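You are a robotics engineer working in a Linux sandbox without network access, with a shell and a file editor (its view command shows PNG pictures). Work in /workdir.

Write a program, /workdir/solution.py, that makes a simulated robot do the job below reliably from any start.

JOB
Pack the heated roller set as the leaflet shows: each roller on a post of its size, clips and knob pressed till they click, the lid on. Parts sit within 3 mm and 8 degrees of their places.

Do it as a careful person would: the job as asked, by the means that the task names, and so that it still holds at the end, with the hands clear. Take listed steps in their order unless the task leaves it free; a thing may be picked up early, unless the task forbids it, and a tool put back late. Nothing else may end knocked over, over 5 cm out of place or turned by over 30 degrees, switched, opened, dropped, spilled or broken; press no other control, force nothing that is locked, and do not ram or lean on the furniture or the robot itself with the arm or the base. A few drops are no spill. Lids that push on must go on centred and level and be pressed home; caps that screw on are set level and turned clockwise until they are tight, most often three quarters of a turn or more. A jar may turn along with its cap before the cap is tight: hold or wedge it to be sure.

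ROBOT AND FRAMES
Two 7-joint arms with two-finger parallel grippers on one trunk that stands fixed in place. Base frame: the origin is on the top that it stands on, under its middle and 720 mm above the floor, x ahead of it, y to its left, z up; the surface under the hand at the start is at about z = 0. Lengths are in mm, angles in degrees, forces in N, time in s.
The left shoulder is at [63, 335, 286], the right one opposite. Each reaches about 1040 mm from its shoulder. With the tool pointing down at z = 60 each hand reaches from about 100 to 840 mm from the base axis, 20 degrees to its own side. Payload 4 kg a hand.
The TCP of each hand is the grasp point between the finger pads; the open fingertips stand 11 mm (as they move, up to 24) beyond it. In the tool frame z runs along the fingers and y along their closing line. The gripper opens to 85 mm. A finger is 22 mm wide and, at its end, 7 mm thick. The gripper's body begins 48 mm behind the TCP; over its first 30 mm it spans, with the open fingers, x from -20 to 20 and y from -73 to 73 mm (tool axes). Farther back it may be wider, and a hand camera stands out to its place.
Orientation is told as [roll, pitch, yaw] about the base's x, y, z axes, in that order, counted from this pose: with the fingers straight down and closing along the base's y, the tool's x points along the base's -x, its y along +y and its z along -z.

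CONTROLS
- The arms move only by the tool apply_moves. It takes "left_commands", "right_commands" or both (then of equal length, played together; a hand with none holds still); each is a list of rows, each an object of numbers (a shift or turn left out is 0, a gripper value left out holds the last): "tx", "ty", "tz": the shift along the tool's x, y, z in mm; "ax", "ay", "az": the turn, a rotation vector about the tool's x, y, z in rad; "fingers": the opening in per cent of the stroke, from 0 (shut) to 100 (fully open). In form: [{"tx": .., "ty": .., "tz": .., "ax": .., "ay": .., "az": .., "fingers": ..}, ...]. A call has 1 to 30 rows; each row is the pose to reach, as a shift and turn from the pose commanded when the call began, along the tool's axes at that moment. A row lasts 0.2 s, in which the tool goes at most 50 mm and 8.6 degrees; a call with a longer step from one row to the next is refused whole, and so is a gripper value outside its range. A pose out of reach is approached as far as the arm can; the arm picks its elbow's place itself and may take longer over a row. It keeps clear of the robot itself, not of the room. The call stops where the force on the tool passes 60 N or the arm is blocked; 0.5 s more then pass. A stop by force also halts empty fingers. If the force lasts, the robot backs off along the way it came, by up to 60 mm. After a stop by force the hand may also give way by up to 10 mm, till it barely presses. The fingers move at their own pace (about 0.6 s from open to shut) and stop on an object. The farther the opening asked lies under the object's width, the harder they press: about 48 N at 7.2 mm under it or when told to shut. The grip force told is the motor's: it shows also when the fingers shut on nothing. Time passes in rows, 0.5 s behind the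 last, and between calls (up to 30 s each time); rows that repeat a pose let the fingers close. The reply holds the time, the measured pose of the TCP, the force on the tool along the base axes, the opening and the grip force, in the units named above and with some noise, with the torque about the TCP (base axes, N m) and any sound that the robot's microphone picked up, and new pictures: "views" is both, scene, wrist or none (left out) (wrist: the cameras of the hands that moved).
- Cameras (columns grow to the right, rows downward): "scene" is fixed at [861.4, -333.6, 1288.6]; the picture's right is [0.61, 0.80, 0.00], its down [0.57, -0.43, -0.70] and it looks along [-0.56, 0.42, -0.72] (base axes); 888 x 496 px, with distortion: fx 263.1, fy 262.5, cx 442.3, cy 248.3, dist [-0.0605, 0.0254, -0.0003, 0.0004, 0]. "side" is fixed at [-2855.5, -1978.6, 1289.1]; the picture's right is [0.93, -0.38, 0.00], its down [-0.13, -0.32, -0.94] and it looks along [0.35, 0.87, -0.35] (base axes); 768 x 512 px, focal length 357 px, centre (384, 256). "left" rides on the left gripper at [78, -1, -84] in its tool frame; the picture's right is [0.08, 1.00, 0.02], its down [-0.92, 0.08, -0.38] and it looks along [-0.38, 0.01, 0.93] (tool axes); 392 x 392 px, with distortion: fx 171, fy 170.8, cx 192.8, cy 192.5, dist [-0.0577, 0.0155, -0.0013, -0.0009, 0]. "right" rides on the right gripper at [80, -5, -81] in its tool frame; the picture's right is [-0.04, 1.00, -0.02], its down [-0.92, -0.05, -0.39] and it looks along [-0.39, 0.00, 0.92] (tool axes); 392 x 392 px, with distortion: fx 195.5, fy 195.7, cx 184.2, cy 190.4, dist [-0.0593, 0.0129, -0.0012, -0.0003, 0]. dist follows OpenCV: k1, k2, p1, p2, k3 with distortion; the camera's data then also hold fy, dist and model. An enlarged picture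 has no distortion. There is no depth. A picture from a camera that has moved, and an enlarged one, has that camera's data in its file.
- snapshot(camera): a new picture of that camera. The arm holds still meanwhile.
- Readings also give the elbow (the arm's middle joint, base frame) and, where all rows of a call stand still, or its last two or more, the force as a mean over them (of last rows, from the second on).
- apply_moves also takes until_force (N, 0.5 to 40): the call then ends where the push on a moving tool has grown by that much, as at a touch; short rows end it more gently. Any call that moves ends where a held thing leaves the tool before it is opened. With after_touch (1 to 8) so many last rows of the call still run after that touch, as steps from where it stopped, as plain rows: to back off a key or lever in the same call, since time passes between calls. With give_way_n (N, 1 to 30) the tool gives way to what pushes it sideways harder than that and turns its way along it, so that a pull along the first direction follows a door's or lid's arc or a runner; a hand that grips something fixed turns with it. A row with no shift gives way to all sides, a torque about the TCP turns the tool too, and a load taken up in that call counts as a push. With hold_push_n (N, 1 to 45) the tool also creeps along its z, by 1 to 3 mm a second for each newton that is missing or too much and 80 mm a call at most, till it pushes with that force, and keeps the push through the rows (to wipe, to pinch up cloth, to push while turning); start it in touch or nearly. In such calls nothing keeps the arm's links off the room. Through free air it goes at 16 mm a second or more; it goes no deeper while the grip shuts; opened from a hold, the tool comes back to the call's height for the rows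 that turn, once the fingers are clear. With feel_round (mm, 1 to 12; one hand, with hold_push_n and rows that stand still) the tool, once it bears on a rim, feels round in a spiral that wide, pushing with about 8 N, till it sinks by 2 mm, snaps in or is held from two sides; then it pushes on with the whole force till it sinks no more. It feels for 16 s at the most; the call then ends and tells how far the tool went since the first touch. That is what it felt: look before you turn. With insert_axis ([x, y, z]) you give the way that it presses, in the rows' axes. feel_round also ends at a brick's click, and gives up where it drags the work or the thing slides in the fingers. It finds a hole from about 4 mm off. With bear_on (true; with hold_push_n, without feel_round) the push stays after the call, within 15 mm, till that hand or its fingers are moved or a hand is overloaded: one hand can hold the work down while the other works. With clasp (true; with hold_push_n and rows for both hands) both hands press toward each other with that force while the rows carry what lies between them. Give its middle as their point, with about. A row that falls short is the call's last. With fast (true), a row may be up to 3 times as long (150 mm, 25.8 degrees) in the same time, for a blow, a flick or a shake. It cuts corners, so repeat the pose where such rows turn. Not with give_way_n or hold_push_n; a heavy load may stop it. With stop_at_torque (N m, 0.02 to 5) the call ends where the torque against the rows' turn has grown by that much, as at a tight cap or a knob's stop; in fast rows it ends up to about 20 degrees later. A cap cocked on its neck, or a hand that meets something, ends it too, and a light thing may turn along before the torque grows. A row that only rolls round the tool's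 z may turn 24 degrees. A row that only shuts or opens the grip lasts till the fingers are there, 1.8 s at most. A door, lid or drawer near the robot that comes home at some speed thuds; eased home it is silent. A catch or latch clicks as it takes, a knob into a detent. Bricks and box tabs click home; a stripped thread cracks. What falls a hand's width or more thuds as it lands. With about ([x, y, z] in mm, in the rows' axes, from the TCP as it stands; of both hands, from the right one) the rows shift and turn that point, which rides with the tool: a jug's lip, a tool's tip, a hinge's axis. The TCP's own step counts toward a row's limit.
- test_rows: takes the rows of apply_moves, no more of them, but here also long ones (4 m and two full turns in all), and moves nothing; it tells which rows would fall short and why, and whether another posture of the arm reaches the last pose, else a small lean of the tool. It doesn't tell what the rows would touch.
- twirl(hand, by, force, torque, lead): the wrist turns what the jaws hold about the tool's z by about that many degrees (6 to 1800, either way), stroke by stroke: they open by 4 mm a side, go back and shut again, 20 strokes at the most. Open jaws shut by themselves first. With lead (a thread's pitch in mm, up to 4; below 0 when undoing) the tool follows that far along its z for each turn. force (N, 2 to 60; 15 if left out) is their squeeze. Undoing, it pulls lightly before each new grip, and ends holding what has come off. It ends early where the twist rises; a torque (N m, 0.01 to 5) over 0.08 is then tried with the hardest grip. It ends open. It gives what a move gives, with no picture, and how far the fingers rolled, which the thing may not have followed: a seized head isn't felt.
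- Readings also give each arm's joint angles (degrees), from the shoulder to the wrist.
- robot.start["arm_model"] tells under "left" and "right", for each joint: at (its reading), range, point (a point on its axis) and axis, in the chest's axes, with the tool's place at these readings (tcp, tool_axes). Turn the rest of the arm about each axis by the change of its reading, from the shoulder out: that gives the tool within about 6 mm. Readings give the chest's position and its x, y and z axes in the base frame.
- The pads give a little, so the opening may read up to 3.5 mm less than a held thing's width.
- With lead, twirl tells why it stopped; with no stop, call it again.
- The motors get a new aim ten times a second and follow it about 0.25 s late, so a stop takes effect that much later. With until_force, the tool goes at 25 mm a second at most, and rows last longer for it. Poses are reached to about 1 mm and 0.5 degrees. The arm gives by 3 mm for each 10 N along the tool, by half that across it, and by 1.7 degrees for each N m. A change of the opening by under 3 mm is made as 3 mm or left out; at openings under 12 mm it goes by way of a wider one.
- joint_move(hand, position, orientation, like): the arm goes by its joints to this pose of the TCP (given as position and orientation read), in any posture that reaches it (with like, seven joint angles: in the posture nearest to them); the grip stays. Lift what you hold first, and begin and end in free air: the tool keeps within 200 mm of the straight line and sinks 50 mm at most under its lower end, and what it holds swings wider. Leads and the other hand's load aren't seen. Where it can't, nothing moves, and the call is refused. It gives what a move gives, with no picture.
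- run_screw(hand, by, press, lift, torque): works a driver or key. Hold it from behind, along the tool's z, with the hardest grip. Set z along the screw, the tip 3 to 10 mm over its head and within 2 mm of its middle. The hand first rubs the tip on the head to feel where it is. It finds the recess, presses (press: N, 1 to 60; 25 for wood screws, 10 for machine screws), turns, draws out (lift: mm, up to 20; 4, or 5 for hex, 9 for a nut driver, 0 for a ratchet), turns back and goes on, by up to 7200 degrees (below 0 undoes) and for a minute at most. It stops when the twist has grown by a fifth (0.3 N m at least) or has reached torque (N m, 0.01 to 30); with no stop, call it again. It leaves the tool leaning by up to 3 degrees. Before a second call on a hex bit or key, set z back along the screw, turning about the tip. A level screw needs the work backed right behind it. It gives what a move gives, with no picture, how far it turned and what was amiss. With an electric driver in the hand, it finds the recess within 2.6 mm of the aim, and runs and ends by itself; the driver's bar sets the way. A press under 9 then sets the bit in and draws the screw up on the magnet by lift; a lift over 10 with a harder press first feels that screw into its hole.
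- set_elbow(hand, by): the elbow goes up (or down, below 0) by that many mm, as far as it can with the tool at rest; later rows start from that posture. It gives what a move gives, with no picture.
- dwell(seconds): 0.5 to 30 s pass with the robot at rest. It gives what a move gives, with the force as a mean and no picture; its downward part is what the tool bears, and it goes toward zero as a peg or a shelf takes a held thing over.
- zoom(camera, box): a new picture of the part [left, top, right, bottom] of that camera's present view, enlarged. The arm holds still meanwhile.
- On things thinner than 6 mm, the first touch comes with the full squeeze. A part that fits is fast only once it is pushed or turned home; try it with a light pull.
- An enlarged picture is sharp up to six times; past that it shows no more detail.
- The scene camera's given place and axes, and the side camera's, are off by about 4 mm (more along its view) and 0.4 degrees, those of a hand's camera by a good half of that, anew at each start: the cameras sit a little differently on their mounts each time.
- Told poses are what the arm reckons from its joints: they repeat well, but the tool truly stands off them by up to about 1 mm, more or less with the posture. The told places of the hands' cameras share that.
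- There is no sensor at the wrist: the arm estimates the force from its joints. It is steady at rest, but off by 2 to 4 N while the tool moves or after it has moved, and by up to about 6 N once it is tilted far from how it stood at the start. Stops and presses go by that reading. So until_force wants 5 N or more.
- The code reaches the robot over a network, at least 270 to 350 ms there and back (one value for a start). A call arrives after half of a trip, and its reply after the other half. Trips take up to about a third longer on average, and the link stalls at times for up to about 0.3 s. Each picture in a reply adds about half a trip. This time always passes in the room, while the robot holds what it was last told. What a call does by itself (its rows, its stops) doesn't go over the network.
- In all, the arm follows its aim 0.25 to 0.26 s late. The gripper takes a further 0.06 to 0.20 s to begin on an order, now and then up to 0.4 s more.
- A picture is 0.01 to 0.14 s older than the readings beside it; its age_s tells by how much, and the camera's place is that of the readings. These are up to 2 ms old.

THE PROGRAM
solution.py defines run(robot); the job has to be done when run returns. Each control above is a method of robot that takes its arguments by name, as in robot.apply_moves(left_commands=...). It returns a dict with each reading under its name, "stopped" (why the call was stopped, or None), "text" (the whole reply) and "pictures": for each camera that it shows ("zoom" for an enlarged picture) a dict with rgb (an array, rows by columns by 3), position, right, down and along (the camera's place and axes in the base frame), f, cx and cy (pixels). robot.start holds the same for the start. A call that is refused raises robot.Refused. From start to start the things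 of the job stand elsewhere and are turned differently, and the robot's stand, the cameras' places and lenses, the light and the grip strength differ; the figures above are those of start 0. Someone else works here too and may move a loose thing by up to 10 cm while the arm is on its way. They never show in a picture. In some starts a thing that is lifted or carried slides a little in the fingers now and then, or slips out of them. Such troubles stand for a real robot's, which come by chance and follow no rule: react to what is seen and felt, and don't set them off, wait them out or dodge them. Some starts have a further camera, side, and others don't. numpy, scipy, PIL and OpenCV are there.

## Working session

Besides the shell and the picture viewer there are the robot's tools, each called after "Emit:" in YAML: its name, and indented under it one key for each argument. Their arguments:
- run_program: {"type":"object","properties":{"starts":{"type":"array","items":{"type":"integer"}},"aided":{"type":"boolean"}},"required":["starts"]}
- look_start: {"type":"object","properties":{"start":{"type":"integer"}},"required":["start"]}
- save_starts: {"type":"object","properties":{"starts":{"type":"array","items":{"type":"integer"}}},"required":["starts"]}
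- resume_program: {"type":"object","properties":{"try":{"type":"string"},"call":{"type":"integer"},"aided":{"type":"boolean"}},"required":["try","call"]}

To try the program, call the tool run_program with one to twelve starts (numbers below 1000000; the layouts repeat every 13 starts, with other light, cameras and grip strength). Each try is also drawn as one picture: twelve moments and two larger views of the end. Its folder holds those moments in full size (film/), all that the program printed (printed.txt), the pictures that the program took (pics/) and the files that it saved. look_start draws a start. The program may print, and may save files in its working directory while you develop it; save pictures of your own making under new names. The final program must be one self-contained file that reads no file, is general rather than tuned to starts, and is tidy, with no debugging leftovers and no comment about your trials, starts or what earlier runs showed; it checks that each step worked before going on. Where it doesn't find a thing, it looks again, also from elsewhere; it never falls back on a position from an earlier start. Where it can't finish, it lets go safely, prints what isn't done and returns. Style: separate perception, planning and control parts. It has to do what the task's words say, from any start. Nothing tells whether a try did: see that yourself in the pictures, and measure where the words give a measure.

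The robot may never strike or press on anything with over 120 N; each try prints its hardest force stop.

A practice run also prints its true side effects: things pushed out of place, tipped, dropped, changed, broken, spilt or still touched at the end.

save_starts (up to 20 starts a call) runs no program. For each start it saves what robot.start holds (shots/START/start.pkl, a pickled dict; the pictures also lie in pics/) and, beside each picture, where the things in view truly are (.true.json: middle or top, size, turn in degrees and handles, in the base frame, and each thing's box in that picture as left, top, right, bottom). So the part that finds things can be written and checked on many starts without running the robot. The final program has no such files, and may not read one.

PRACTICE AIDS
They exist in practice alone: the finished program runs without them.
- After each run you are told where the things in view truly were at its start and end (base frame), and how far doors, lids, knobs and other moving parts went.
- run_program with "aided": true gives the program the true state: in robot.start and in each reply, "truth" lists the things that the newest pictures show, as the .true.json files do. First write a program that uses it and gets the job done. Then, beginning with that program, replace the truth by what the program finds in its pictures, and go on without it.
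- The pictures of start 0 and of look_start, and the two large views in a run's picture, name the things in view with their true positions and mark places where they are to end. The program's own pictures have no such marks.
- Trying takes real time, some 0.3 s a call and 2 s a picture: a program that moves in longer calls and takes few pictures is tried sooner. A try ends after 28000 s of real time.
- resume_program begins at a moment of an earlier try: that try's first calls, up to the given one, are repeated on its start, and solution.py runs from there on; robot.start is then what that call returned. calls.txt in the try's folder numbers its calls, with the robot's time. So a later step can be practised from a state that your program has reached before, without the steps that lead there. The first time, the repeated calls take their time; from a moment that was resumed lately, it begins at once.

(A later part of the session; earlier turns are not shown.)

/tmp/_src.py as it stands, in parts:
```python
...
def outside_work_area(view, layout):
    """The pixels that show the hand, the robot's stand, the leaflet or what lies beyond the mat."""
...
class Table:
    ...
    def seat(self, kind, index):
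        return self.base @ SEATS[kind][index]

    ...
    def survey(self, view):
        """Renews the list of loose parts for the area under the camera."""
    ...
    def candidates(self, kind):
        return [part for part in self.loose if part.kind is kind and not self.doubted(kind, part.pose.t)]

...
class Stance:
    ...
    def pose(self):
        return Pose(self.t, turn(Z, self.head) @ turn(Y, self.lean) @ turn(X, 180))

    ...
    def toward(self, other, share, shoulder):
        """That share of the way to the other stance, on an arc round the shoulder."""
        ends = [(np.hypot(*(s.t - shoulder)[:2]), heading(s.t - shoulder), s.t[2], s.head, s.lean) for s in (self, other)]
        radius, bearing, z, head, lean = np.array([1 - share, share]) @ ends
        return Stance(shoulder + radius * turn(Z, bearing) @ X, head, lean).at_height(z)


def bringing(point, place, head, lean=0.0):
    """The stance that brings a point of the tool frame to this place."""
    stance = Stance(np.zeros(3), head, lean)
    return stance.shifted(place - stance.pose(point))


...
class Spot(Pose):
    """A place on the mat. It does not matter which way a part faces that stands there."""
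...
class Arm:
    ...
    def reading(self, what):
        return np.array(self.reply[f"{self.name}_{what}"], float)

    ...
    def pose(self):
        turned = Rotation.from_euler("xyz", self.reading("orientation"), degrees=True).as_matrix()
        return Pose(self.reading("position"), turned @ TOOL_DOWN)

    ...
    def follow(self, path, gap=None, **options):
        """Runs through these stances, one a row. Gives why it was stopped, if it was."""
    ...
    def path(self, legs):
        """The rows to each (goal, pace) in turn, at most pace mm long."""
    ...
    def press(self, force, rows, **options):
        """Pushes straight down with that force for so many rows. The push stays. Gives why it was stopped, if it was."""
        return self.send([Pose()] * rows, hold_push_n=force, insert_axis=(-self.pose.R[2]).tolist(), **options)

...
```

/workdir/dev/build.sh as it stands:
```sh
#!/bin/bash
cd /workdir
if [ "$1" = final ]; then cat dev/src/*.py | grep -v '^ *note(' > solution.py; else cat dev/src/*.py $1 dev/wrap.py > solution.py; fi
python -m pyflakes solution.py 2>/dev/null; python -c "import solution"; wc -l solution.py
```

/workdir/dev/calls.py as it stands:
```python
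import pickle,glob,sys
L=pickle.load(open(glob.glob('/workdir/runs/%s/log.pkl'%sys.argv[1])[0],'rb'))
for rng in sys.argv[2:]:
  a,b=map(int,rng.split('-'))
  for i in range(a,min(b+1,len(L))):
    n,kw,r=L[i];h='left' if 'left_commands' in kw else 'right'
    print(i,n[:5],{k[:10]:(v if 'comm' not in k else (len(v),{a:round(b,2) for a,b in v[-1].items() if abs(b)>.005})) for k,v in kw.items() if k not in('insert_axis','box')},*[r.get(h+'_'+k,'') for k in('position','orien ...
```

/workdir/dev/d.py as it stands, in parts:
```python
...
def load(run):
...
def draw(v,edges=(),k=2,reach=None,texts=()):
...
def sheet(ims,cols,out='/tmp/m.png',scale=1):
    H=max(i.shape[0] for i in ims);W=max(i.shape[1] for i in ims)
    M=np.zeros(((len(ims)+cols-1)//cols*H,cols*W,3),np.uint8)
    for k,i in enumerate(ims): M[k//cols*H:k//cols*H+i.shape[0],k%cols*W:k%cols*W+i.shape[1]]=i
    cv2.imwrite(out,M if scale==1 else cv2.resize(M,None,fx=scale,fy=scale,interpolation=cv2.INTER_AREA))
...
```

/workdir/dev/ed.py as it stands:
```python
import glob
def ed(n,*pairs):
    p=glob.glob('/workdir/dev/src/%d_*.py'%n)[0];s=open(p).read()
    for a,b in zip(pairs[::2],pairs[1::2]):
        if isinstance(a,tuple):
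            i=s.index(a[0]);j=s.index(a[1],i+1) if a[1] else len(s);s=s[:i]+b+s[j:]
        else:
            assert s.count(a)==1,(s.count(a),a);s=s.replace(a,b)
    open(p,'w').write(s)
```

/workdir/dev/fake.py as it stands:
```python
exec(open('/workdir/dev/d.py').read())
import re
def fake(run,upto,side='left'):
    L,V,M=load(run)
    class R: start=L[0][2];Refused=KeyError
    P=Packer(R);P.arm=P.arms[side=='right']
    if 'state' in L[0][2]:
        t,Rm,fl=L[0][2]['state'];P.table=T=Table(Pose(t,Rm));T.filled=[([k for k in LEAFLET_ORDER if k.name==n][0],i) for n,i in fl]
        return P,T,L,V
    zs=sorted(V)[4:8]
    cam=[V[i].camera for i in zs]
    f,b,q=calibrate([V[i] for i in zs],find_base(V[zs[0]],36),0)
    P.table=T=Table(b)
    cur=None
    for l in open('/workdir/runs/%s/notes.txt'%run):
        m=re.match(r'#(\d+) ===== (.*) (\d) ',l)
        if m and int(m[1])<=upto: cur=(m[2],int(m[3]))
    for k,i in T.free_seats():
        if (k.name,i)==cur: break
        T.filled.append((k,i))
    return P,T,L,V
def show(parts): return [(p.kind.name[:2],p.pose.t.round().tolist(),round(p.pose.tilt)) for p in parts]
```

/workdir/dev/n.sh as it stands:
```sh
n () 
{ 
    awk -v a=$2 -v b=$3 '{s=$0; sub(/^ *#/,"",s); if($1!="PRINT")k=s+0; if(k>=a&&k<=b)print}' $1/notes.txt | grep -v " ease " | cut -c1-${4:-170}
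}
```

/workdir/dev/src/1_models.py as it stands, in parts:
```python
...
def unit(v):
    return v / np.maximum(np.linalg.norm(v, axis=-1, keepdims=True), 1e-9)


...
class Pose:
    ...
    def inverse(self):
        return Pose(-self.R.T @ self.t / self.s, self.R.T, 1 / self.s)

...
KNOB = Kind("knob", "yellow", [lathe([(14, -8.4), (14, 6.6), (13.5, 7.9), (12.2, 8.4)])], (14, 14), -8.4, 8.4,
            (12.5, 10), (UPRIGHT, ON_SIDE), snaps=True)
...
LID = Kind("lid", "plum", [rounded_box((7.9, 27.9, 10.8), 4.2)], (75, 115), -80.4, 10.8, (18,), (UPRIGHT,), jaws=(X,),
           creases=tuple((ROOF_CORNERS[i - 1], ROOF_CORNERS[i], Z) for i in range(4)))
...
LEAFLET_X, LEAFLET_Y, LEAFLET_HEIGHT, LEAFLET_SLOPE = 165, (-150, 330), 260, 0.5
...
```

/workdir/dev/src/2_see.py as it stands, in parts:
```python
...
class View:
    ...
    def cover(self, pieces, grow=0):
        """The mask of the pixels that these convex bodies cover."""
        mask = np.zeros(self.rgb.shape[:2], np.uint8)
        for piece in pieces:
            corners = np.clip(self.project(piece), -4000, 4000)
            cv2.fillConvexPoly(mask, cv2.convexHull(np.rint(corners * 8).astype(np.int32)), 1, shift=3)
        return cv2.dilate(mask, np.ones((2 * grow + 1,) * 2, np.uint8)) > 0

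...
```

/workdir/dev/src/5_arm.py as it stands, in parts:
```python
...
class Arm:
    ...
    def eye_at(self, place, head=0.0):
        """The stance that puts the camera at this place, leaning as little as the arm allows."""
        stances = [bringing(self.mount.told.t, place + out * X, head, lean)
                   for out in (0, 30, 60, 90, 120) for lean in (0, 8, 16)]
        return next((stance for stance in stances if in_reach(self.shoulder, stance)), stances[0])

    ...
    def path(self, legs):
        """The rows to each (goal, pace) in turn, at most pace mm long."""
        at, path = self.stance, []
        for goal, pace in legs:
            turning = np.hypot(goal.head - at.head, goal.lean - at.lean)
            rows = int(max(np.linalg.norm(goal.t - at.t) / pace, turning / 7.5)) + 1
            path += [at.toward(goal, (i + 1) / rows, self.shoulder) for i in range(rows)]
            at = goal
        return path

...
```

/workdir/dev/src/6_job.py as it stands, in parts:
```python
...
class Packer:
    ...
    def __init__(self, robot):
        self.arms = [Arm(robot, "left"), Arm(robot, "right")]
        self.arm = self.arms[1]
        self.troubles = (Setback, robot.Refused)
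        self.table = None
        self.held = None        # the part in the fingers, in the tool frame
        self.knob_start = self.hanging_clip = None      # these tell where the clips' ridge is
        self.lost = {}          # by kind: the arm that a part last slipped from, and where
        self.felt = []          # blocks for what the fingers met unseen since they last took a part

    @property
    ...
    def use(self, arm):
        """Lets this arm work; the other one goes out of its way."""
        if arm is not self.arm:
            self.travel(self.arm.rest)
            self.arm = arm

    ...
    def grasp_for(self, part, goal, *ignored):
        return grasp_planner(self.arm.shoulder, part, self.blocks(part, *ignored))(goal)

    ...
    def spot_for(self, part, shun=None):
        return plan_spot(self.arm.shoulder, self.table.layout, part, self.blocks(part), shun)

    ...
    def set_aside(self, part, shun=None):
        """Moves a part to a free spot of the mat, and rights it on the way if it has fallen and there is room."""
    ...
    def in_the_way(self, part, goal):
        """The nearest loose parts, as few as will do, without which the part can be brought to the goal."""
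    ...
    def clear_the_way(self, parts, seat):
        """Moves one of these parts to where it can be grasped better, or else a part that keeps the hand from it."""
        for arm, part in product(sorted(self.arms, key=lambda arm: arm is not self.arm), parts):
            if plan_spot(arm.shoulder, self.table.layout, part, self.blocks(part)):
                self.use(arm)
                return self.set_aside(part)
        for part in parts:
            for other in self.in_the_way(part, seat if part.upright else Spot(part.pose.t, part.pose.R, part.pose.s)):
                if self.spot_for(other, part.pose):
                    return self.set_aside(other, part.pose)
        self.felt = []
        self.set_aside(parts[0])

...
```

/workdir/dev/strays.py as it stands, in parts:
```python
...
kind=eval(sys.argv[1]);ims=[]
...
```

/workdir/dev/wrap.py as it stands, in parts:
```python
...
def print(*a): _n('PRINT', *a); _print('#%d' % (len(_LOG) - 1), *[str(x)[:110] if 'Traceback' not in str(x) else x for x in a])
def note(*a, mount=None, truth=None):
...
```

```bash
cd /workdir/dev; python - <<'E'
from ed import ed
ed(5,("            turning = np.hypot","            at = goal"),
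'''            turning = np.hypot(goal.head - at.head, goal.lean - at.lean)
            tenths = np.diff([at.toward(goal, share, self.shoulder).t for share in np.linspace(0, 1, 11)], axis=0)
            rows = int(max(10 * np.linalg.norm(tenths, axis=1).max() / pace, turning / 7.5)) + 1
            path += [at.toward(goal, (i + 1) / rows, self.shoulder) for i in range(rows)]
''')
ed(6,("        for arm, part in product(sorted(self.arms","        self.felt = []\n        self.set_aside"),
'''        for arm in sorted(self.arms, key=lambda arm: arm is not self.arm):
            near = [part for part in parts if arm.side * part.pose.t[1] > -CROSSING]
            for part in near:
                if self.spot_for(arm, part):
                    return self.set_aside(arm, part)
            for part in near:
                for other in self.in_the_way(arm, part, seat if part.upright else Spot(part.pose.t, part.pose.R, part.pose.s)):
                    if self.spot_for(arm, other, part.pose):
                        return self.set_aside(arm, other, part.pose)
''')
E
grep -n "spot_for\|set_aside\|in_the_way\|grasp_for" src/6_job.py
```

```text
197:    def grasp_for(self, part, goal, *ignored):
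202:        arm, kind, grasp = self.arm, part.kind, self.grasp_for(part, goal)
222:        note('gripped', arm.gap - grasp.width, arm.reading('grasp_force'), arm.reading('contact_force'))
255:    def spot_for(self, part, shun=None):
264:    def set_aside(self, part, shun=None):
267:        spot = self.spot_for(part, shun)
288:    def in_the_way(self, part, goal):
291:        crowd = next((others[:n] for n in range(1, 7) if self.grasp_for(part, goal, *others[:n])), [])
294:            crowd = fewer if self.grasp_for(part, goal, *fewer) else crowd
302:                if self.spot_for(arm, part):
303:                    return self.set_aside(arm, part)
305:                for other in self.in_the_way(arm, part, seat if part.upright else Spot(part.pose.t, part.pose.R, part.pose.s)):
306:                    if self.spot_for(arm, other, part.pose):
307:                        return self.set_aside(arm, other, part.pose)
309:        self.set_aside(parts[0])
351:            arm.press(min(GRIPPED_PUSH[kind], 0.72 * float(arm.reading("grasp_force"))), 6)
373:        grasps = {part: self.grasp_for(part, seat) for part in parts if part.upright}
377:        if not (part.upright and self.grasp_for(part, seat)):
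```

```bash
cd /workdir/dev; python - <<'E'
from ed import ed
ed(6,("    def clear_the_way(self","    # ---- packing ----"),
'''    def next_to_move(self, parts, seat):
        """One of these parts that can be set aside, or else one that keeps the hand from it; with the pose to shun."""
        for part in filter(self.spot_for, parts):
            return part, None
        for part in parts:
            for other in self.in_the_way(part, seat if part.upright else Spot(part.pose.t, part.pose.R, part.pose.s)):
                if self.spot_for(other, part.pose):
                    return other, part.pose
        return None

    def clear_the_way(self, parts, seat):
        """Makes one move after which one of these parts can be grasped better; with the other hand if need be."""
        first, other = sorted(self.arms, key=lambda arm: arm is not self.arm)
        move, across = self.next_to_move(parts, seat), [part for part in parts if other.side * part.pose.t[1] > -CROSSING]
        if across and not move:
            self.use(other)
            move = self.next_to_move(across, seat)
        if not move:
            self.use(first)
            self.felt = []
        self.set_aside(*(move or parts[:1]))

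''',
"SQUEEZE = 10.0 ","CROSSING = 290              # how far a hand may work on the other one's side\nSQUEEZE = 10.0 ")
E
cat > /tmp/t.py <<'E'
exec(open('/workdir/dev/fake.py').read())
P,T,L,V=fake('016_start14',332,'right')
T.survey(V[332]);print(show(T.loose))
P.knob_start=T.candidates(KNOB)[0].pose
k=T.candidates(KNOB)[0]
t=time.time();print(P.grasp_for(k,T.seat(KNOB,0)));m=P.next_to_move([k],T.seat(KNOB,0));print(m and m[0].kind.name,time.time()-t)
print(T.layout.inverse(k.pose.t),T.layout.inverse(T.candidates(LID)[0].pose.t))
E
python /tmp/t.py
```

```text
[('kn', [264.0, -354.0, 16.0], 0), ('li', [372.0, -250.0, 87.0], 0)]
None
lid 1.4429779052734375
[ -32.39 -506.7   -27.2 ] [  75.51 -403.28   43.35]
```

```bash
cd /workdir/runs; . ../dev/n.sh; n 014_start2 322 372 140 | grep -v "base \[" | head -40; cat > /tmp/t.py <<'E'
exec(open('/workdir/dev/fake.py').read())
P,T,L,V=fake('014_start2',335,'left')
ims=[]
for i in [i for i in sorted(V) if 333<i<400 and V[i].kind=='snapshot'][:6]:
    v=V[i];m=outside_work_area(v,T.layout)
    im=draw(v,k=1,texts=[str(i)]);c,_=cv2.findContours(m[::-1,::-1].astype(np.uint8),cv2.RETR_LIST,1);cv2.drawContours(im,c,-1,(0,0,255),1);ims.append(im)
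print(T.layout.inverse(np.array([465,233,9.])))
sheet(ims,3)
E
python /tmp/t.py
```

```text
#323 take large roller [268.11 385.74  19.32] [ 0.13 -0.05 -0.22] -260.89 89.896 0.717 grasp 99.153 40 -3.092 | vs truth [0.11 0.74 0.32] -1
#325 felt [-0.03 -0.66 -0.05] [-2.2  0.9  1.5]
#326 gripped -2.484 40.2 [-2.2 -0.4  1.8]
#326 DROP large roller row 28 of 30
   #327 655s heard: thud
PRINT Setback with the large roller: DROP row 28
#327 ===== large roller 3 655.3
#329 drift [ 14.9  -4.5 -19.3 119.   -1.1  65.1 -33.4]
#332 drift [ 20.6 -12.3  27.1 128.5   6.2  62.5   3.4]
#334 survey sm sm sm sm_ kn cl cl cl cl ju_ li
#340 stray large roller [455.37 230.75   2.16] [ 0.11 -0.98  0.17] 0.598 0.208 | vs truth [-9.63 -2.25 -6.84] -173.0 90
#342 drift [  4.9   7.  -37.2 112.5   5.2  62.2 -44.3]
#344 survey ju_ kn cl cl cl cl sm sm sm sm_ li
#346 drift [ 17.    5.9 -26.5 113.4   3.2  61.4 -45. ]
#348 survey ju_ sm kn cl cl cl sm sm sm_ li
#354 stray large roller [455.13 232.01   5.08] [ 0.13 -0.99 -0.02] 0.597 0.208 | vs truth [-9.87 -0.99 -3.92] -173.0 90
#355 drift [-27.2   1.8  26.7 117.2  -1.   61.1  54.2]
#357 survey sm sm sm sm_ ju_ kn cl cl cl li
#360 survey kn cl cl cl cl sm sm sm sm_ ju_ li
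#362 survey ju_ cl cl kn sm sm sm sm_ li
PRINT Setback with the large roller: no loose large roller is to be seen
#362 ===== large roller 3 716.6
#365 drift [  0.   -4.5 -32.3 118.3  -2.6  65.5 -31.3]
#368 drift [ 20.9 -12.3  27.5 128.4   6.1  62.7   3. ]
#370 survey sm sm sm sm_ ju_ cl cl kn li
[162.02  28.84 -33.26]
```

View /tmp/m.png

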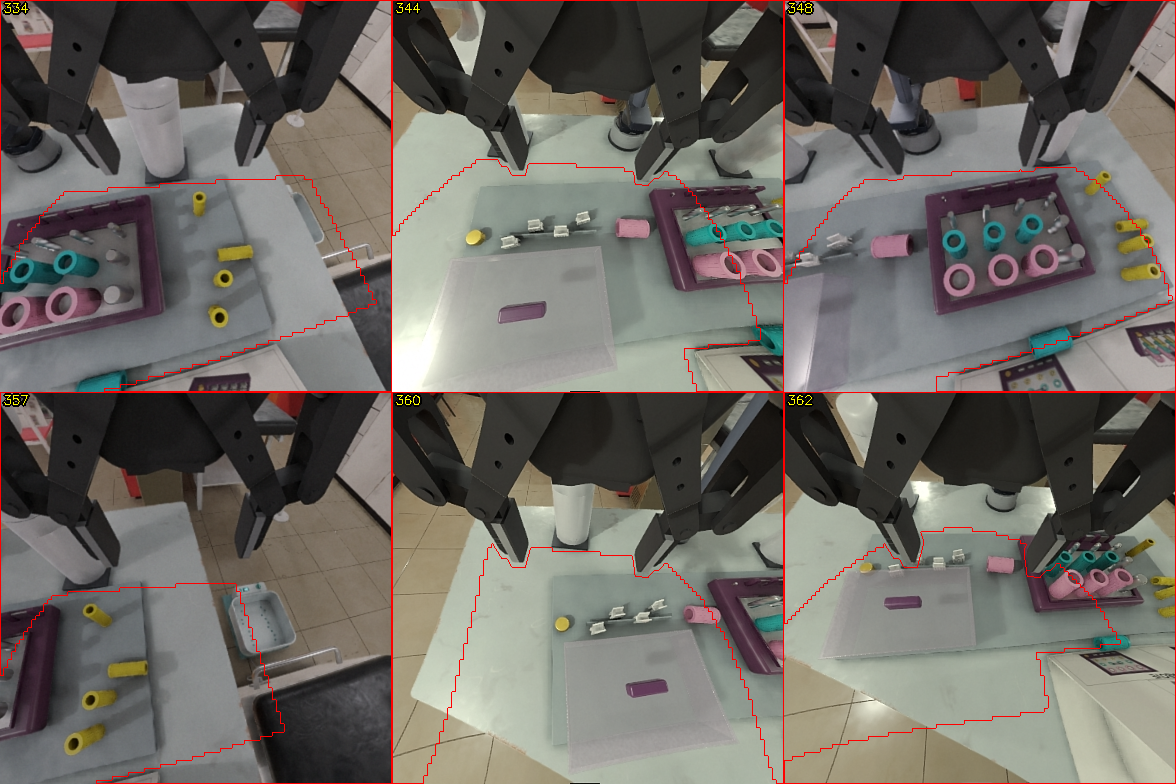

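```bash
cd /workdir/dev; python - <<'E'
from ed import ed
ed(3,"def outside_work_area(view, layout):","def outside_work_area(view, layout, far_edge=LEAFLET_X):",
"np.where(y > LEAFLET_Y[0], LEAFLET_X, 260)","np.where(y > LEAFLET_Y[0], far_edge, 260)",
"        return outside_work_area(view, self.layout) | view.cover([piece for part in alike for piece in part.pieces], 2)",
"""        outside = outside_work_area(view, self.layout, LEAFLET_X + 25 * (not kind.jaws))      # round parts roll up to the leaflet
        return outside | view.cover([piece for part in alike for piece in part.pieces], 2)""")
E
python strays.py LARGE 014_start2; python mkresume.py 014_start2 333 left LARGE 3 330 300 JUMBO:3; ./build.sh dev/exp_r.py; python calls.py 014_start2 331-334
```

```text
014_start2 321 90 (array([-0.02,  0.78,  0.53]), 90, 0)  0.4s
014_start2 340 90 (array([-0.42,  0.19,  0.64]), 87, 1)  0.4s
014_start2 354 90 (array([-0.22,  0.22,  0.22]), 90, 1)  0.4s
1989 solution.py
331 snaps {'camera': 'left'}       
332 apply {'left_comma': (6, {'tx': -3.57, 'ty': -190.45, 'tz': 19.58, 'ay': -0.01, 'fingers': 100.0})} [261.2, 374.4, 244.3] [0.1, 0.2, 179.7] [-1.9, -0.6, 1.2] 85.3 663.5  
333 joint {'hand': 'left', 'position': [261.2, 374.4, 244.3], 'orientatio': [0.0, 0.20000060922742535, 179.699650934504], 'like': [-11.045487355010916, -10.239234006183416, 0.0, 127.9297528697515, -0.04451552239442533, 62.1133961396556, 11.366590034811363]} [330.2, -480.2, 299.4] [0.1, 0.2, -179.8] [1.1, -0.6, -0.4] 40.8 665.9  
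334 snaps {'camera': 'left'}       
```

Emit:
resume_program:
  try: "014_start2"
  call: 333
  aided: true

```text
start 2: the program ran to its end; ended at 1041 s after 170 calls; force stops 0; side effects: none; picture: runs/017_start2/film.png
truly, at the start (base frame, mm): jumbo heated roller middle [217.0, 439.0, 35.0], turned 169.0 degrees; jumbo heated roller middle [297.0, 357.0, 35.0], turned -168.0 degrees; jumbo heated roller middle [320.0, 465.0, 35.0], turned 168.0 degrees; jumbo heated roller middle [374.0, 475.0, 35.0], turned 32.0 degrees; large heated roller middle [218.0, 345.0, 35.0], turned -12.0 degrees; large heated roller middle [268.0, 440.0, 35.0], turned 163.0 degrees; large heated roller middle [353.0, 353.0, 35.0], turned 125.0 degrees; large heated roller middle [396.0, 345.0, 35.0], turned 154.0 degrees; small heated roller middle [200.0, 398.0, 35.0], turned 42.0 degrees; small heated roller middle [299.0, 413.0, 35.0], turned -164.0 degrees; small heated roller middle [335.0, 421.0, 35.0], turned -151.0 degrees; small heated roller middle [384.0, 407.0, 35.0], turned 143.0 degrees; roller set lid middle [428.0, -197.0, 51.0], turned 98.0 degrees; butterfly clip middle [278.0, -122.0, 22.0], turned 109.0 degrees; butterfly clip middle [309.0, -164.0, 26.0], turned 97.0 degrees; butterfly clip middle [300.0, -216.0, 22.0], turned 103.0 degrees
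truly, at the end (base frame, mm): jumbo heated roller middle [292.0, -19.0, 23.0], turned 180.0 degrees; jumbo heated roller middle [348.0, 218.0, 71.0], turned 162.0 degrees; jumbo heated roller middle [356.0, 162.0, 71.0], turned -156.0 degrees; jumbo heated roller middle [363.0, 106.0, 71.0], turned 32.0 degrees; large heated roller middle [299.0, 212.0, 71.0], turned -22.0 degrees; large heated roller middle [465.0, 233.0, 9.0], turned -173.0 degrees; large heated roller middle [313.0, 100.0, 71.0], turned 124.0 degrees; large heated roller middle [306.0, 156.0, 71.0], turned 158.0 degrees; small heated roller middle [200.0, 398.0, 35.0], turned 42.0 degrees; small heated roller middle [293.0, 453.0, 16.0], turned -179.0 degrees; small heated roller middle [335.0, 421.0, 35.0], turned -151.0 degrees; small heated roller middle [384.0, 407.0, 35.0], turned 143.0 degrees; roller set lid middle [428.0, -197.0, 51.0], turned 98.0 degrees; butterfly clip middle [278.0, -122.0, 22.0], turned 109.0 degrees; butterfly clip middle [309.0, -164.0, 26.0], turned 97.0 degrees; butterfly clip middle [300.0, -216.0, 22.0], turned 103.0 degrees
#20 Setback with the large roller: the right hand fell short of its aim
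#44 Setback with the large roller: the right hand fell short of its aim
#68 Setback with the large roller: the right hand fell short of its aim
#92 Setback with the large roller: the right hand fell short of its aim
#116 Setback with the large roller: the right hand fell short of its aim
#140 Setback with the large roller: the right hand fell short of its aim
#164 Setback with the large roller: the right hand fell short of its aim
#164 result False
```

```bash
cd /workdir/runs; . ../dev/n.sh; n 017_start2 0 22 420; cd ../dev; python calls.py 017_start2 12-21; python - <<'E'
import pickle
L=pickle.load(open('/workdir/runs/017_start2/log.pkl','rb'))
for i in range(12,21): print(i,L[i][2].get('right_joint angles'))
E
```

```text
#2 mount
#2 mount
#3 ===== large roller 3 668.0
#5 survey sm sm sm sm_
#7 survey sm sm sm sm_
#13 stray large roller [465.82 233.33   9.23] [-0.14  0.99 -0.  ] 0.922 0.567 | vs truth [0.82 0.33 0.23] -173.0 90
   #20 702s right hand out of reach, approached as far as the arm can: row 6 (row 6: joint 4 at its end (1 is at the shoulder); short by 17.0 mm and 0.0 degrees)
PRINT Setback with the large roller: the right hand fell short of its aim
#20 ===== large roller 3 702.3
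12 apply {'left_comma': (6, {'tx': 0.34, 'ty': -160.08, 'tz': -0.14, 'fingers': 100.0})} [376.3, 325.9, 144.6] [0.0, 0.1, -179.9] [-1.5, 0.9, 0.9] 85.3 680.6  
13 zoom {'camera': 'left'}       
14 apply {'left_comma': (8, {'tx': -45.87, 'ty': -154.72, 'tz': -155.38})} [330.5, 480.3, 300.5] [-0.2, 0.1, -179.9] [-1.0, 0.6, 0.1] 85.3 688.1  
15 apply {'right_comm': (30, {'tx': 141.94, 'ty': -613.96, 'tz': 133.17, 'fingers': 100.0})} [471.2, 134.5, 165.2] [0.3, 0.3, -179.9] [-0.9, -1.0, -0.1] 84.8 695.8  
16 apply {'right_comm': (4, {'tx': -69.55, 'ty': -101.82, 'tz': 17.5, 'fingers': 100.0})} [401.7, 235.8, 148.3] [0.1, -0.1, 180.0] [0.2, -1.3, 0.7] 84.8 697.5  
17 zoom {'camera': 'right'}       
18 apply {'right_comm': (3, {'tx': -0.14, 'ty': 79.94, 'tz': 0.18, 'fingers': 100.0})} [400.8, 155.6, 149.2] [-0.3, -0.2, -179.9] [0.1, -1.1, -0.6] 84.8 699.3  
19 zoom {'camera': 'right'}       
20 apply {'right_comm': (6, {'tx': 0.15, 'ty': -160.11, 'tz': 0.58, 'fingers': 100.0})} [401.8, 299.2, 147.9] [-0.3, -0.1, -180.0] [0.2, -2.1, 0.0] 84.8 702.3  
21 apply {'right_comm': (1, {'ax': -0.01})} [401.7, 299.1, 147.5] [-0.1, 0.3, -180.0] [-0.5, -1.2, -0.7] 84.8 703.3  
12 [-38.4, 1.5, -9.3, 106.6, 0.2, 71.7, 29.2]
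13 None
14 [-38.4, 1.5, -9.3, 106.6, 0.2, 71.7, 29.2]
15 [42.1, 50.3, -15.5, 56.4, 12.7, 74.8, -55.5]
16 [54.2, 57.8, -14.1, 43.2, 12.0, 80.1, -64.0]
17 None
18 [46.6, 47.2, -16.8, 66.1, 12.9, 68.2, -63.0]
19 None
20 [61.2, 76.1, -13.0, 1.5, 12.7, 102.2, -61.6]
```

```bash
cd /workdir/dev; python - <<'E'
from ed import ed
ed(5,('        """The stance that puts the camera at this place','        return next((stance'),
'''        """The stance that puts the camera at this place, or as near to it and leaning as little as the arm allows."""
        easier = X if np.linalg.norm(place - self.shoulder) < 550 else unit((self.shoulder - place) * (1, 1, 0))
        stances = [bringing(self.mount.told.t, place + off * easier, head, lean)
                   for off in range(0, 200, 30) for lean in (0, 8, 16)]
''')
E
./build.sh dev/exp_r.py
```

```text
1990 solution.py
```

Emit:
resume_program:
  try: "014_start2"
  call: 333
  aided: true

```text
start 2: the program ran to its end; ended at 937 s after 140 calls; force stops 0; side effects: none; picture: runs/018_start2/film.png
truly, at the start (base frame, mm): jumbo heated roller middle [217.0, 439.0, 35.0], turned 169.0 degrees; jumbo heated roller middle [297.0, 357.0, 35.0], turned -168.0 degrees; jumbo heated roller middle [320.0, 465.0, 35.0], turned 168.0 degrees; jumbo heated roller middle [374.0, 475.0, 35.0], turned 32.0 degrees; large heated roller middle [218.0, 345.0, 35.0], turned -12.0 degrees; large heated roller middle [268.0, 440.0, 35.0], turned 163.0 degrees; large heated roller middle [353.0, 353.0, 35.0], turned 125.0 degrees; large heated roller middle [396.0, 345.0, 35.0], turned 154.0 degrees; small heated roller middle [200.0, 398.0, 35.0], turned 42.0 degrees; small heated roller middle [299.0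, 413.0, 35.0], turned -164.0 degrees; small heated roller middle [335.0, 421.0, 35.0], turned -151.0 degrees; small heated roller middle [384.0, 407.0, 35.0], turned 143.0 degrees; roller set lid middle [428.0, -197.0, 51.0], turned 98.0 degrees; butterfly clip middle [278.0, -122.0, 22.0], turned 109.0 degrees; butterfly clip middle [309.0, -164.0, 26.0], turned 97.0 degrees; butterfly clip middle [300.0, -216.0, 22.0], turned 103.0 degrees
truly, at the end (base frame, mm): jumbo heated roller middle [292.0, -19.0, 23.0], turned 180.0 degrees; jumbo heated roller middle [348.0, 218.0, 71.0], turned 162.0 degrees; jumbo heated roller middle [356.0, 162.0, 71.0], turned -156.0 degrees; jumbo heated roller middle [363.0, 106.0, 71.0], turned 32.0 degrees; large heated roller middle [299.0, 212.0, 71.0], turned -22.0 degrees; large heated roller middle [420.0, 2.0, 19.0], turned -178.0 degrees; large heated roller middle [313.0, 100.0, 71.0], turned 124.0 degrees; large heated roller middle [306.0, 156.0, 71.0], turned 158.0 degrees; small heated roller middle [200.0, 398.0, 35.0], turned 42.0 degrees; small heated roller middle [293.0, 453.0, 16.0], turned -179.0 degrees; small heated roller middle [335.0, 421.0, 35.0], turned -151.0 degrees; small heated roller middle [384.0, 407.0, 35.0], turned 143.0 degrees; roller set lid middle [428.0, -197.0, 51.0], turned 98.0 degrees; butterfly clip middle [278.0, -122.0, 22.0], turned 109.0 degrees; butterfly clip middle [309.0, -164.0, 26.0], turned 97.0 degrees; butterfly clip middle [300.0, -216.0, 22.0], turned 103.0 degrees
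#46 Setback with the large roller: the fingers met something beside the large roller
#63 Setback with the large roller: the fingers met something beside the large roller
#98 Setback with the large roller: the fingers met something beside the large roller
#114 Setback with the large roller: the fingers met something beside the large roller
#137 result False
```

```bash
cd /workdir/runs; . ../dev/n.sh; n 018_start2 13 140 190 | grep -v "base \[\|drift\|survey"
```

```text
#13 stray large roller [465.99 233.35   8.89] [ 0.13 -0.99  0.  ] 0.927 0.64 | vs truth [ 0.99  0.35 -0.11] -173.0 90
#21 stray large roller [466.35 232.75   9.47] [-0.12  0.99  0.  ] 0.926 0.625 | vs truth [ 1.35 -0.25  0.47] -173.0 90
#21 aside large roller [466.35 232.75   9.47] 89.956 [454.17 -19.13  21.65] 90.0
#23 take large roller [466.34 232.51   8.48] [-0.01 -0.24 -0.99] -262.348 89.956 0.5 grasp 186.967 0 8.671 | vs truth [ 1.34 -0.49 -0.52] -173.0 90
#25 felt [ 0.36 -0.11 -0.4 ] [-0.9 -0.2 -0.5]
#26 gripped -0.105 39.1 [-0.5 -0.2 -0.3]
#29 held [-2.5   0.56  3.63] [-0.11 -6.71  0.52] 0.842 | vs truth [-2.19 -1.85 -4.05] 7.0 90
#31 felt [-0.46  0.22 -0.37] [ 0.2 -1.5  0.9]
#33 ===== large roller 3 735.5
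#42 stray large roller [453.5  -18.13  20.06] [-0.14  0.99  0.  ] 0.926 0.667 | vs truth [-0.5  -0.13  1.06] 8.0 90
#42 aside large roller [453.5  -18.13  20.06] 89.911 [454.17 -19.13  36.66] 0.0
#44 take large roller [453.61 -18.25  19.75] [ 0.11 -0.12 -0.32] -261.395 89.911 0.608 grasp -82.057 40 9.025 | vs truth [-0.39 -0.25  0.75] 8.0 90
   #46 762s stopped in row 4 (left hand): the force on the tool changed by as much as was asked; the commanded pose now lies on the row's line, as far along as the tool got
#46 felt [ 0.85 -0.7  30.72] [-1.2 -1.5  1.5]
PRINT Setback with the large roller: the fingers met something beside the large roller
#46 ===== large roller 3 761.8
#59 stray large roller [453.54 -18.21  19.73] [-0.13  0.99 -0.  ] 0.931 0.675 | vs truth [-0.46 -0.21  0.73] 8.0 90
#59 aside large roller [453.54 -18.21  19.73] 89.8 [464.09 -98.51  21.64] 90.0
#61 take large roller [453.45 -18.21  19.99] [-0.09 -0.    0.26] -262.098 89.8 0.642 grasp 7.592 0 13.823 | vs truth [-0.55 -0.21  0.99] 8.0 90
   #63 790s stopped in row 7 (left hand): the force on the tool changed by as much as was asked; the commanded pose now lies on the row's line, as far along as the tool got
#63 felt [ 0.15 -0.69 21.82] [-3.7 -0.2  1. ]
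PRINT Setback with the large roller: the fingers met something beside the large roller
#63 ===== large roller 3 790.3
#75 stray large roller [453.66 -18.18  19.52] [-0.13  0.99 -0.  ] 0.93 0.67 | vs truth [-0.34 -0.18  0.52] 8.0 90
#75 aside large roller [453.66 -18.18  19.52] 89.93 [354.94 -31.54  21.64] 90.0
#77 take large roller [454.11 -18.    19.8 ] [0.45 0.18 0.27] -262.089 89.93 0.45 grasp -82.285 0 5.784 | vs truth [ 0.11 -0.    0.8 ] 8.0 90
#79 felt [ 0.11  0.17 -0.01] [-2.2  0.4 -0.1]
#80 gripped -2.465 36.0 [-2.2  0.5  0.2]
#82 held [-0.13 -0.1  -0.15] [ 0.    0.24 -0.19] 0.928 | vs truth [-0.34 -0.53  0.85] 7.0 90
#84 felt [0.36 0.3  0.26] [-0.6 -0.2  1.9]
#86 ===== large roller 3 836.3
#94 stray large roller [354.39 -31.47  19.65] [-0.12  0.99 -0.  ] 0.931 0.658 | vs truth [-0.61 -0.47  0.65] 7.0 90
#94 aside large roller [354.39 -31.47  19.65] 89.94 [354.94 -31.54  36.66] 0.0
#96 take large roller [355.09 -31.35  19.72] [0.71 0.11 0.07] -263.011 89.94 0.433 grasp -83.153 40 8.491 | vs truth [ 0.09 -0.35  0.72] 7.0 90
   #98 858s stopped in row 3 (left hand): the force on the tool changed by as much as was asked; the commanded pose now lies on the row's line, as far along as the tool got
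#98 felt [ 0.4  -1.48 32.85] [ 0.1 -1.2 -0.1]
PRINT Setback with the large roller: the fingers met something beside the large roller
#98 ===== large roller 3 858.4
#110 stray large roller [354.35 -31.47  19.87] [-0.12  0.99 -0.  ] 0.928 0.675 | vs truth [-0.65 -0.47  0.87] 7.0 90
#110 aside large roller [354.35 -31.47  19.87] 89.879 [ 404.56 -105.96   21.65] 90.0
#112 take large roller [354.38 -31.47  19.78] [ 0.02 -0.   -0.1 ] -263.142 89.879 0.625 grasp 6.867 0 13.832 | vs truth [-0.62 -0.47  0.78] 7.0 90
   #114 886s stopped in row 7 (left hand): the force on the tool changed by as much as was asked; the commanded pose now lies on the row's line, as far along as the tool got
#114 felt [ 0.12 -0.73 21.42] [-2.9 -0.1 -0.6]
PRINT Setback with the large roller: the fingers met something beside the large roller
#114 ===== large roller 3 886.4
#126 stray large roller [354.45 -31.31  20.11] [-0.12  0.99  0.  ] 0.932 0.667 | vs truth [-0.55 -0.31  1.11] 7.0 90
#126 aside large roller [354.45 -31.31  20.11] 89.953 [459.13 -58.82  21.64] 90.0
#128 take large roller [354.97 -31.34  19.76] [ 0.51 -0.03 -0.35] -263.061 89.953 0.45 grasp -83.187 0 4.426 | vs truth [-0.03 -0.34  0.76] 7.0 90
#130 felt [0.27 0.14 0.18] [-2.3  0.4  1.4]
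#131 gripped -2.463 40.2 [-1.2  0.3  0.5]
#133 held [-0.15  0.4  -0.27] [ 0.    0.12 -0.04] 0.947 | vs truth [0.24 0.24 1.03] 7.0 90
   #135 926s stopped in row 12 (left hand): the force on the tool changed by as much as was asked; the commanded pose now lies on the row's line, as far along as the tool got
#135 felt [ 0.16  0.7  68.99] [-3.  -0.8  1.3]
PRINT result False
```

```bash
cd /workdir/runs; python - <<'E'
import pickle,glob,numpy as np
out=[];n=0
for f in sorted(glob.glob('01[2-8]_*/log.pkl')):
    L=pickle.load(open(f,'rb'));last={}
    for i,(nm,kw,r) in enumerate(L):
        h='left' if 'left_commands' in kw else 'right'
        if nm=='apply_moves' and 'until_force' in kw and 'refused' not in r:
            n+=1
            if r.get('stopped') and 'changed by' in r['stopped']:
                d=np.subtract(r[h+'_contact_force'],last[h]);out.append((round(d[2],1),round(np.hypot(*d[:2]),1),kw['until_force'],f[:12],i))
        for h in('left','right'):
            if h+'_contact_force' in r: last[h]=r[h+'_contact_force']
print(n,len(out))
for o in sorted(out)[:32]: print(*o)
print(np.percentile([o[0] for o in out],[25,50,75]))
E
```

```text
1033 22
-2.3 1.6 10.0 012_start7/l 370
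-1.9 1.7 10.0 014_start2/l 308
-1.8 1.5 10.0 016_start14/ 239
-1.7 1.5 10.0 012_start11/ 271
-1.5 1.4 10.0 013_start7/l 357
-1.3 1.7 8.0 018_start2/l 114
-0.6 1.7 10.0 014_start8/l 795
-0.6 1.9 8.0 014_start2/l 119
-0.5 1.2 10.0 012_start7/l 399
-0.2 0.4 10.0 012_start7/l 356
0.0 1.6 10.0 012_start7/l 363
0.0 2.5 8.0 018_start2/l 98
0.2 1.9 8.0 018_start2/l 135
0.3 0.9 10.0 013_start7/l 125
0.5 1.4 8.0 018_start2/l 46
0.6 1.4 10.0 012_start1/l 299
0.8 0.1 8.0 012_start1/l 305
0.9 0.2 10.0 014_start5/l 122
1.2 2.1 10.0 012_start11/ 392
1.4 2.1 10.0 014_start5/l 1061
2.4 1.5 8.0 018_start2/l 63
2.9 1.0 8.0 014_start2/l 702
[-1.125  0.     0.75 ]
```

```bash
cd /workdir/dev; python - <<'E'
from ed import ed
ed(5,('        """Goes along the (goal, pace) legs till','    def press(self'),
'''        """Goes down the (goal, pace) legs till the push grows by force. Gives how far above the end it stopped.

        The joints' friction can pass for a touch, so a touch counts only if it comes twice at the same height.
        """
        end, touched = legs[-1][0].t[2], np.inf
        while legs:
            stopped = self.follow(self.path(legs), until_force=force)
            if "force on the tool changed" not in str(stopped) or self.pose.t[2] > touched - 1:
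                break
            touched = self.pose.t[2]
            legs = [(goal, pace) for goal, pace in legs if goal.t[2] < touched - 1.5]
        note('felt', self.pose.t[2] - end, self.reading('contact_force'))
        return self.pose.t[2] - end

''')
E
./build.sh dev/exp_r.py
```

```text
1999 solution.py
```

Emit:
resume_program:
  try: "014_start2"
  call: 333
  aided: true

```text
start 2: the program ran to its end; ended at 948 s after 145 calls; force stops 0; side effects: none; picture: runs/019_start2/film.png
truly, at the start (base frame, mm): jumbo heated roller middle [217.0, 439.0, 35.0], turned 169.0 degrees; jumbo heated roller middle [297.0, 357.0, 35.0], turned -168.0 degrees; jumbo heated roller middle [320.0, 465.0, 35.0], turned 168.0 degrees; jumbo heated roller middle [374.0, 475.0, 35.0], turned 32.0 degrees; large heated roller middle [218.0, 345.0, 35.0], turned -12.0 degrees; large heated roller middle [268.0, 440.0, 35.0], turned 163.0 degrees; large heated roller middle [353.0, 353.0, 35.0], turned 125.0 degrees; large heated roller middle [396.0, 345.0, 35.0], turned 154.0 degrees; small heated roller middle [200.0, 398.0, 35.0], turned 42.0 degrees; small heated roller middle [299.0, 413.0, 35.0], turned -164.0 degrees; small heated roller middle [335.0, 421.0, 35.0], turned -151.0 degrees; small heated roller middle [384.0, 407.0, 35.0], turned 143.0 degrees; roller set lid middle [428.0, -197.0, 51.0], turned 98.0 degrees; butterfly clip middle [278.0, -122.0, 22.0], turned 109.0 degrees; butterfly clip middle [309.0, -164.0, 26.0], turned 97.0 degrees; butterfly clip middle [300.0, -216.0, 22.0], turned 103.0 degrees
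truly, at the end (base frame, mm): jumbo heated roller middle [288.0, -18.0, 23.0], turned 173.0 degrees; jumbo heated roller middle [348.0, 218.0, 71.0], turned 162.0 degrees; jumbo heated roller middle [356.0, 162.0, 71.0], turned -156.0 degrees; jumbo heated roller middle [363.0, 106.0, 71.0], turned 32.0 degrees; large heated roller middle [299.0, 212.0, 71.0], turned -22.0 degrees; large heated roller middle [434.0, -22.0, 19.0], turned 7.0 degrees; large heated roller middle [313.0, 100.0, 71.0], turned 124.0 degrees; large heated roller middle [306.0, 156.0, 71.0], turned 158.0 degrees; small heated roller middle [200.0, 398.0, 35.0], turned 42.0 degrees; small heated roller middle [293.0, 453.0, 16.0], turned -179.0 degrees; small heated roller middle [335.0, 421.0, 35.0], turned -151.0 degrees; small heated roller middle [384.0, 407.0, 35.0], turned 143.0 degrees; roller set lid middle [428.0, -197.0, 51.0], turned 98.0 degrees; butterfly clip middle [278.0, -122.0, 22.0], turned 109.0 degrees; butterfly clip middle [309.0, -164.0, 26.0], turned 97.0 degrees; butterfly clip middle [300.0, -216.0, 22.0], turned 103.0 degrees
#48 Setback with the large roller: the fingers met something beside the large roller
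#66 Setback with the large roller: the fingers met something beside the large roller
#102 Setback with the large roller: the fingers met something beside the large roller
#119 Setback with the large roller: the fingers met something beside the large roller
#142 result False
```

```bash
cd /workdir/runs; . ../dev/n.sh; n 019_start2 44 120 150 | grep "felt\|stopped\|take"; cd ../dev; python calls.py 019_start2 45-49 63-67;python - <<'E'
import pickle
L=pickle.load(open('/workdir/runs/019_start2/log.pkl','rb'))
for i in (45,46,47,48,64,65,66): print(i,L[i][2].get('left_joint angles'),L[i][2].get('left_ft_torque'),L[i][2].get('left_elbow'))
print(L[66][2]['text'])
E
```

```text
#44 take large roller [453.19 -17.52  19.86] [0.8  0.11 0.1 ] -262.7 89.973 0.442 grasp -82.825 40 8.717 | vs truth [ 0.19 -0.52  0.86] 7.0 90
   #46 760s stopped in row 3 (left hand): the force on the tool changed by as much as was asked; the commanded pose now lies on the row's line, as far
   #47 762s stopped in row 4 (left hand): the force on the tool changed by as much as was asked; the commanded pose now lies on the row's line, as far
   #48 763s stopped in row 3 (left hand): the force on the tool changed by as much as was asked; the commanded pose now lies on the row's line, as far
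#48 felt 31.808 [-2.1  0.5  2.7]
#63 take large roller [452.41 -17.78  20.01] [-0.06 -0.17  0.26] -262.631 89.823 0.642 grasp 7.314 0 13.827 | vs truth [-0.59 -0.78  1.01] 7.0 90
   #65 792s stopped in row 7 (left hand): the force on the tool changed by as much as was asked; the commanded pose now lies on the row's line, as far
   #66 794s stopped in row 3 (left hand): the force on the tool changed by as much as was asked; the commanded pose now lies on the row's line, as far
#66 felt 21.095 [-4.   0.4  3.6]
#80 take large roller [452.92 -17.38  19.82] [0.37 0.14 0.1 ] -262.656 89.966 0.45 grasp -82.735 0 5.373 | vs truth [-0.08 -0.38  0.82] 7.0 90
#82 felt -0.137 [-2.  -0.4  0.2]
#87 felt 1.016 [-1.5  0.1  2.8]
#99 take large roller [334.55 -34.31  19.8 ] [ 0.25 -0.02 -0.28] -262.227 89.986 0.458 grasp -82.482 40 8.924 | vs truth [ 0.55 -0.31  0.8 ] 7.0 90
   #101 863s stopped in row 3 (left hand): the force on the tool changed by as much as was asked; the commanded pose now lies on the row's line, as fa
   #102 864s stopped in row 3 (left hand): the force on the tool changed by as much as was asked; the commanded pose now lies on the row's line, as fa
#102 felt 32.665 [ 0.5 -1.6  0.1]
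#116 take large roller [333.89 -34.38  19.63] [-0.06 -0.08 -0.08] -262.539 89.949 0.567 grasp 7.649 0 13.823 | vs truth [-0.11 -0.38  0.63] 7.0 90
   #118 892s stopped in row 7 (left hand): the force on the tool changed by as much as was asked; the commanded pose now lies on the row's line, as fa
   #119 894s stopped in row 3 (left hand): the force on the tool changed by as much as was asked; the commanded pose now lies on the row's line, as fa
#119 felt 21.754 [-0.3  0.7  3.7]
45 apply {'left_comma': (3, {'tx': 4.47, 'ty': -0.97, 'tz': 5.26, 'fingers': 44.59})} [453.6, -24.7, 66.5] [0.3, -40.1, 96.9] [-1.2, -1.7, 0.1] 38.1 758.9  
46 apply {'left_comma': (9, {'tx': 21.78, 'ty': -0.16, 'tz': 26.07}), 'until_forc': 8.0} [453.9, -25.5, 64.9] [0.2, -39.3, 96.8] [-1.9, -0.6, 0.6] 38.1 760.3  stopped in row 3 (left hand): the force on the tool changed by as much as was asked; the commanded pose now lies on the row's line, as far along as the tool got
47 apply {'left_comma': (9, {'tx': 19.54, 'ty': -0.38, 'tz': 25.75, 'ay': -0.01, 'az': -0.01}), 'until_forc': 8.0} [454.0, -25.4, 63.2] [-0.4, -38.6, 97.3] [-3.1, -0.9, 2.3] 38.1 761.8  stopped in row 4 (left hand): the force on the tool changed by as much as was asked; the commanded pose now lies on the row's line, as far along as the tool got
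48 apply {'left_comma': (8, {'tx': 18.23, 'ty': -0.01, 'tz': 24.61, 'ax': -0.01, 'ay': -0.02}), 'until_forc': 8.0} [453.4, -26.0, 64.4] [0.1, -39.2, 97.0] [-2.1, 0.5, 2.7] 38.1 763.2  stopped in row 3 (left hand): the force on the tool changed by as much as was asked; the commanded pose now lies on the row's line, as far along as the tool got
49 apply {'left_comma': (6, {'tx': -49.21, 'ty': 0.11, 'tz': -60.33})} [453.5, -26.2, 142.0] [0.1, -40.4, 97.3] [-1.2, 0.1, -1.1] 38.1 765.2  
63 zoom {'camera': 'left'}       
64 apply {'left_comma': (3, {'tx': -0.19, 'ty': 0.13, 'tz': 6.95, 'fingers': 79.91})} [452.3, -17.7, 65.1] [-0.2, -0.1, -172.7] [-0.8, 1.8, 0.3] 68.3 790.1  
65 apply {'left_comma': (10, {'tx': 0.04, 'ty': 0.06, 'tz': 38.73}), 'until_forc': 8.0} [452.6, -17.8, 47.9] [0.1, 0.0, -172.7] [-3.1, 0.1, 0.1] 68.3 792.2  stopped in row 7 (left hand): the force on the tool changed by as much as was asked; the commanded pose now lies on the row's line, as far along as the tool got
66 apply {'left_comma': (6, {'tx': -0.19, 'ty': -0.09, 'tz': 21.4}), 'until_forc': 8.0} [453.0, -18.1, 47.6] [0.5, 0.1, -172.9] [-4.0, 0.4, 3.6] 68.3 793.7  stopped in row 3 (left hand): the force on the tool changed by as much as was asked; the commanded pose now lies on the row's line, as far along as the tool got
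67 apply {'left_comma': (7, {'tx': 0.17, 'ty': 0.83, 'tz': -94.73, 'ax': 0.01})} [453.2, -18.9, 142.3] [-0.6, 0.0, -172.9] [-2.9, 0.4, 0.0] 68.3 795.9  
45 [45.5, 74.3, -26.7, 38.4, 40.6, 109.0, 20.3] [0.31, -0.08, -0.03] [347.9, 45.9, 401.8]
46 [45.3, 73.9, -26.8, 39.5, 40.5, 107.8, 20.0] [0.19, -0.35, -0.17] [348.0, 48.1, 406.0]
47 [45.0, 73.2, -26.8, 41.0, 40.2, 106.5, 19.1] [0.05, -0.34, -0.16] [349.0, 49.9, 410.0]
48 [45.4, 73.8, -26.5, 39.5, 40.1, 107.7, 19.9] [-0.13, -0.12, -0.17] [348.1, 47.0, 406.0]
64 [46.6, 44.2, 8.6, 88.6, -8.0, 47.9, -42.3] [-0.04, -0.14, -0.16] [266.1, 119.9, 586.9]
65 [46.3, 45.8, 8.2, 89.4, -8.4, 45.3, -41.9] [0.16, -0.46, -0.22] [273.0, 116.0, 579.1]
66 [46.0, 45.7, 7.9, 89.7, -8.5, 44.8, -41.6] [0.15, -0.62, -0.23] [273.1, 116.8, 579.0]
clock: 793.7
left_position: [453.0, -18.1, 47.6]
left_orientation: [0.5, 0.1, -172.9]
left_contact_force: [-4.0, 0.4, 3.6]
left_ft_torque: [0.15, -0.62, -0.23]
left_finger_gap: 68.3
left_grasp_force: 0.1
left_joint angles: [46.0, 45.7, 7.9, 89.7, -8.5, 44.8, -41.6]
left_elbow: [273.1, 116.8, 579.0]
right_position: [329.3, -479.6, 299.7]
right_orientation: [0.0, -0.1, 180.0]
right_contact_force: [-0.1, 0.0, -0.1]
right_ft_torque: [-0.03, -0.17, -0.1]
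right_finger_gap: 65.9
right_grasp_force: 0.0
right_joint angles: [-24.3, 1.2, 5.0, 106.9, 0.0, 72.0, 29.3]
right_elbow: [65.9, -338.9, 705.8]
left joints allow a turn about the tool's z of: [270.0, -170.0]
chest position: [0.0, 0.0, 285.8]
chest axes: [[1.0, 0.0, 0.0], [0.0, 1.0, 0.0], [0.0, 0.0, 1.0]]
stopped in row 3 (left hand): the force on the tool changed by as much as was asked; the commanded pose now lies on the row's line, as far along as the tool got
```

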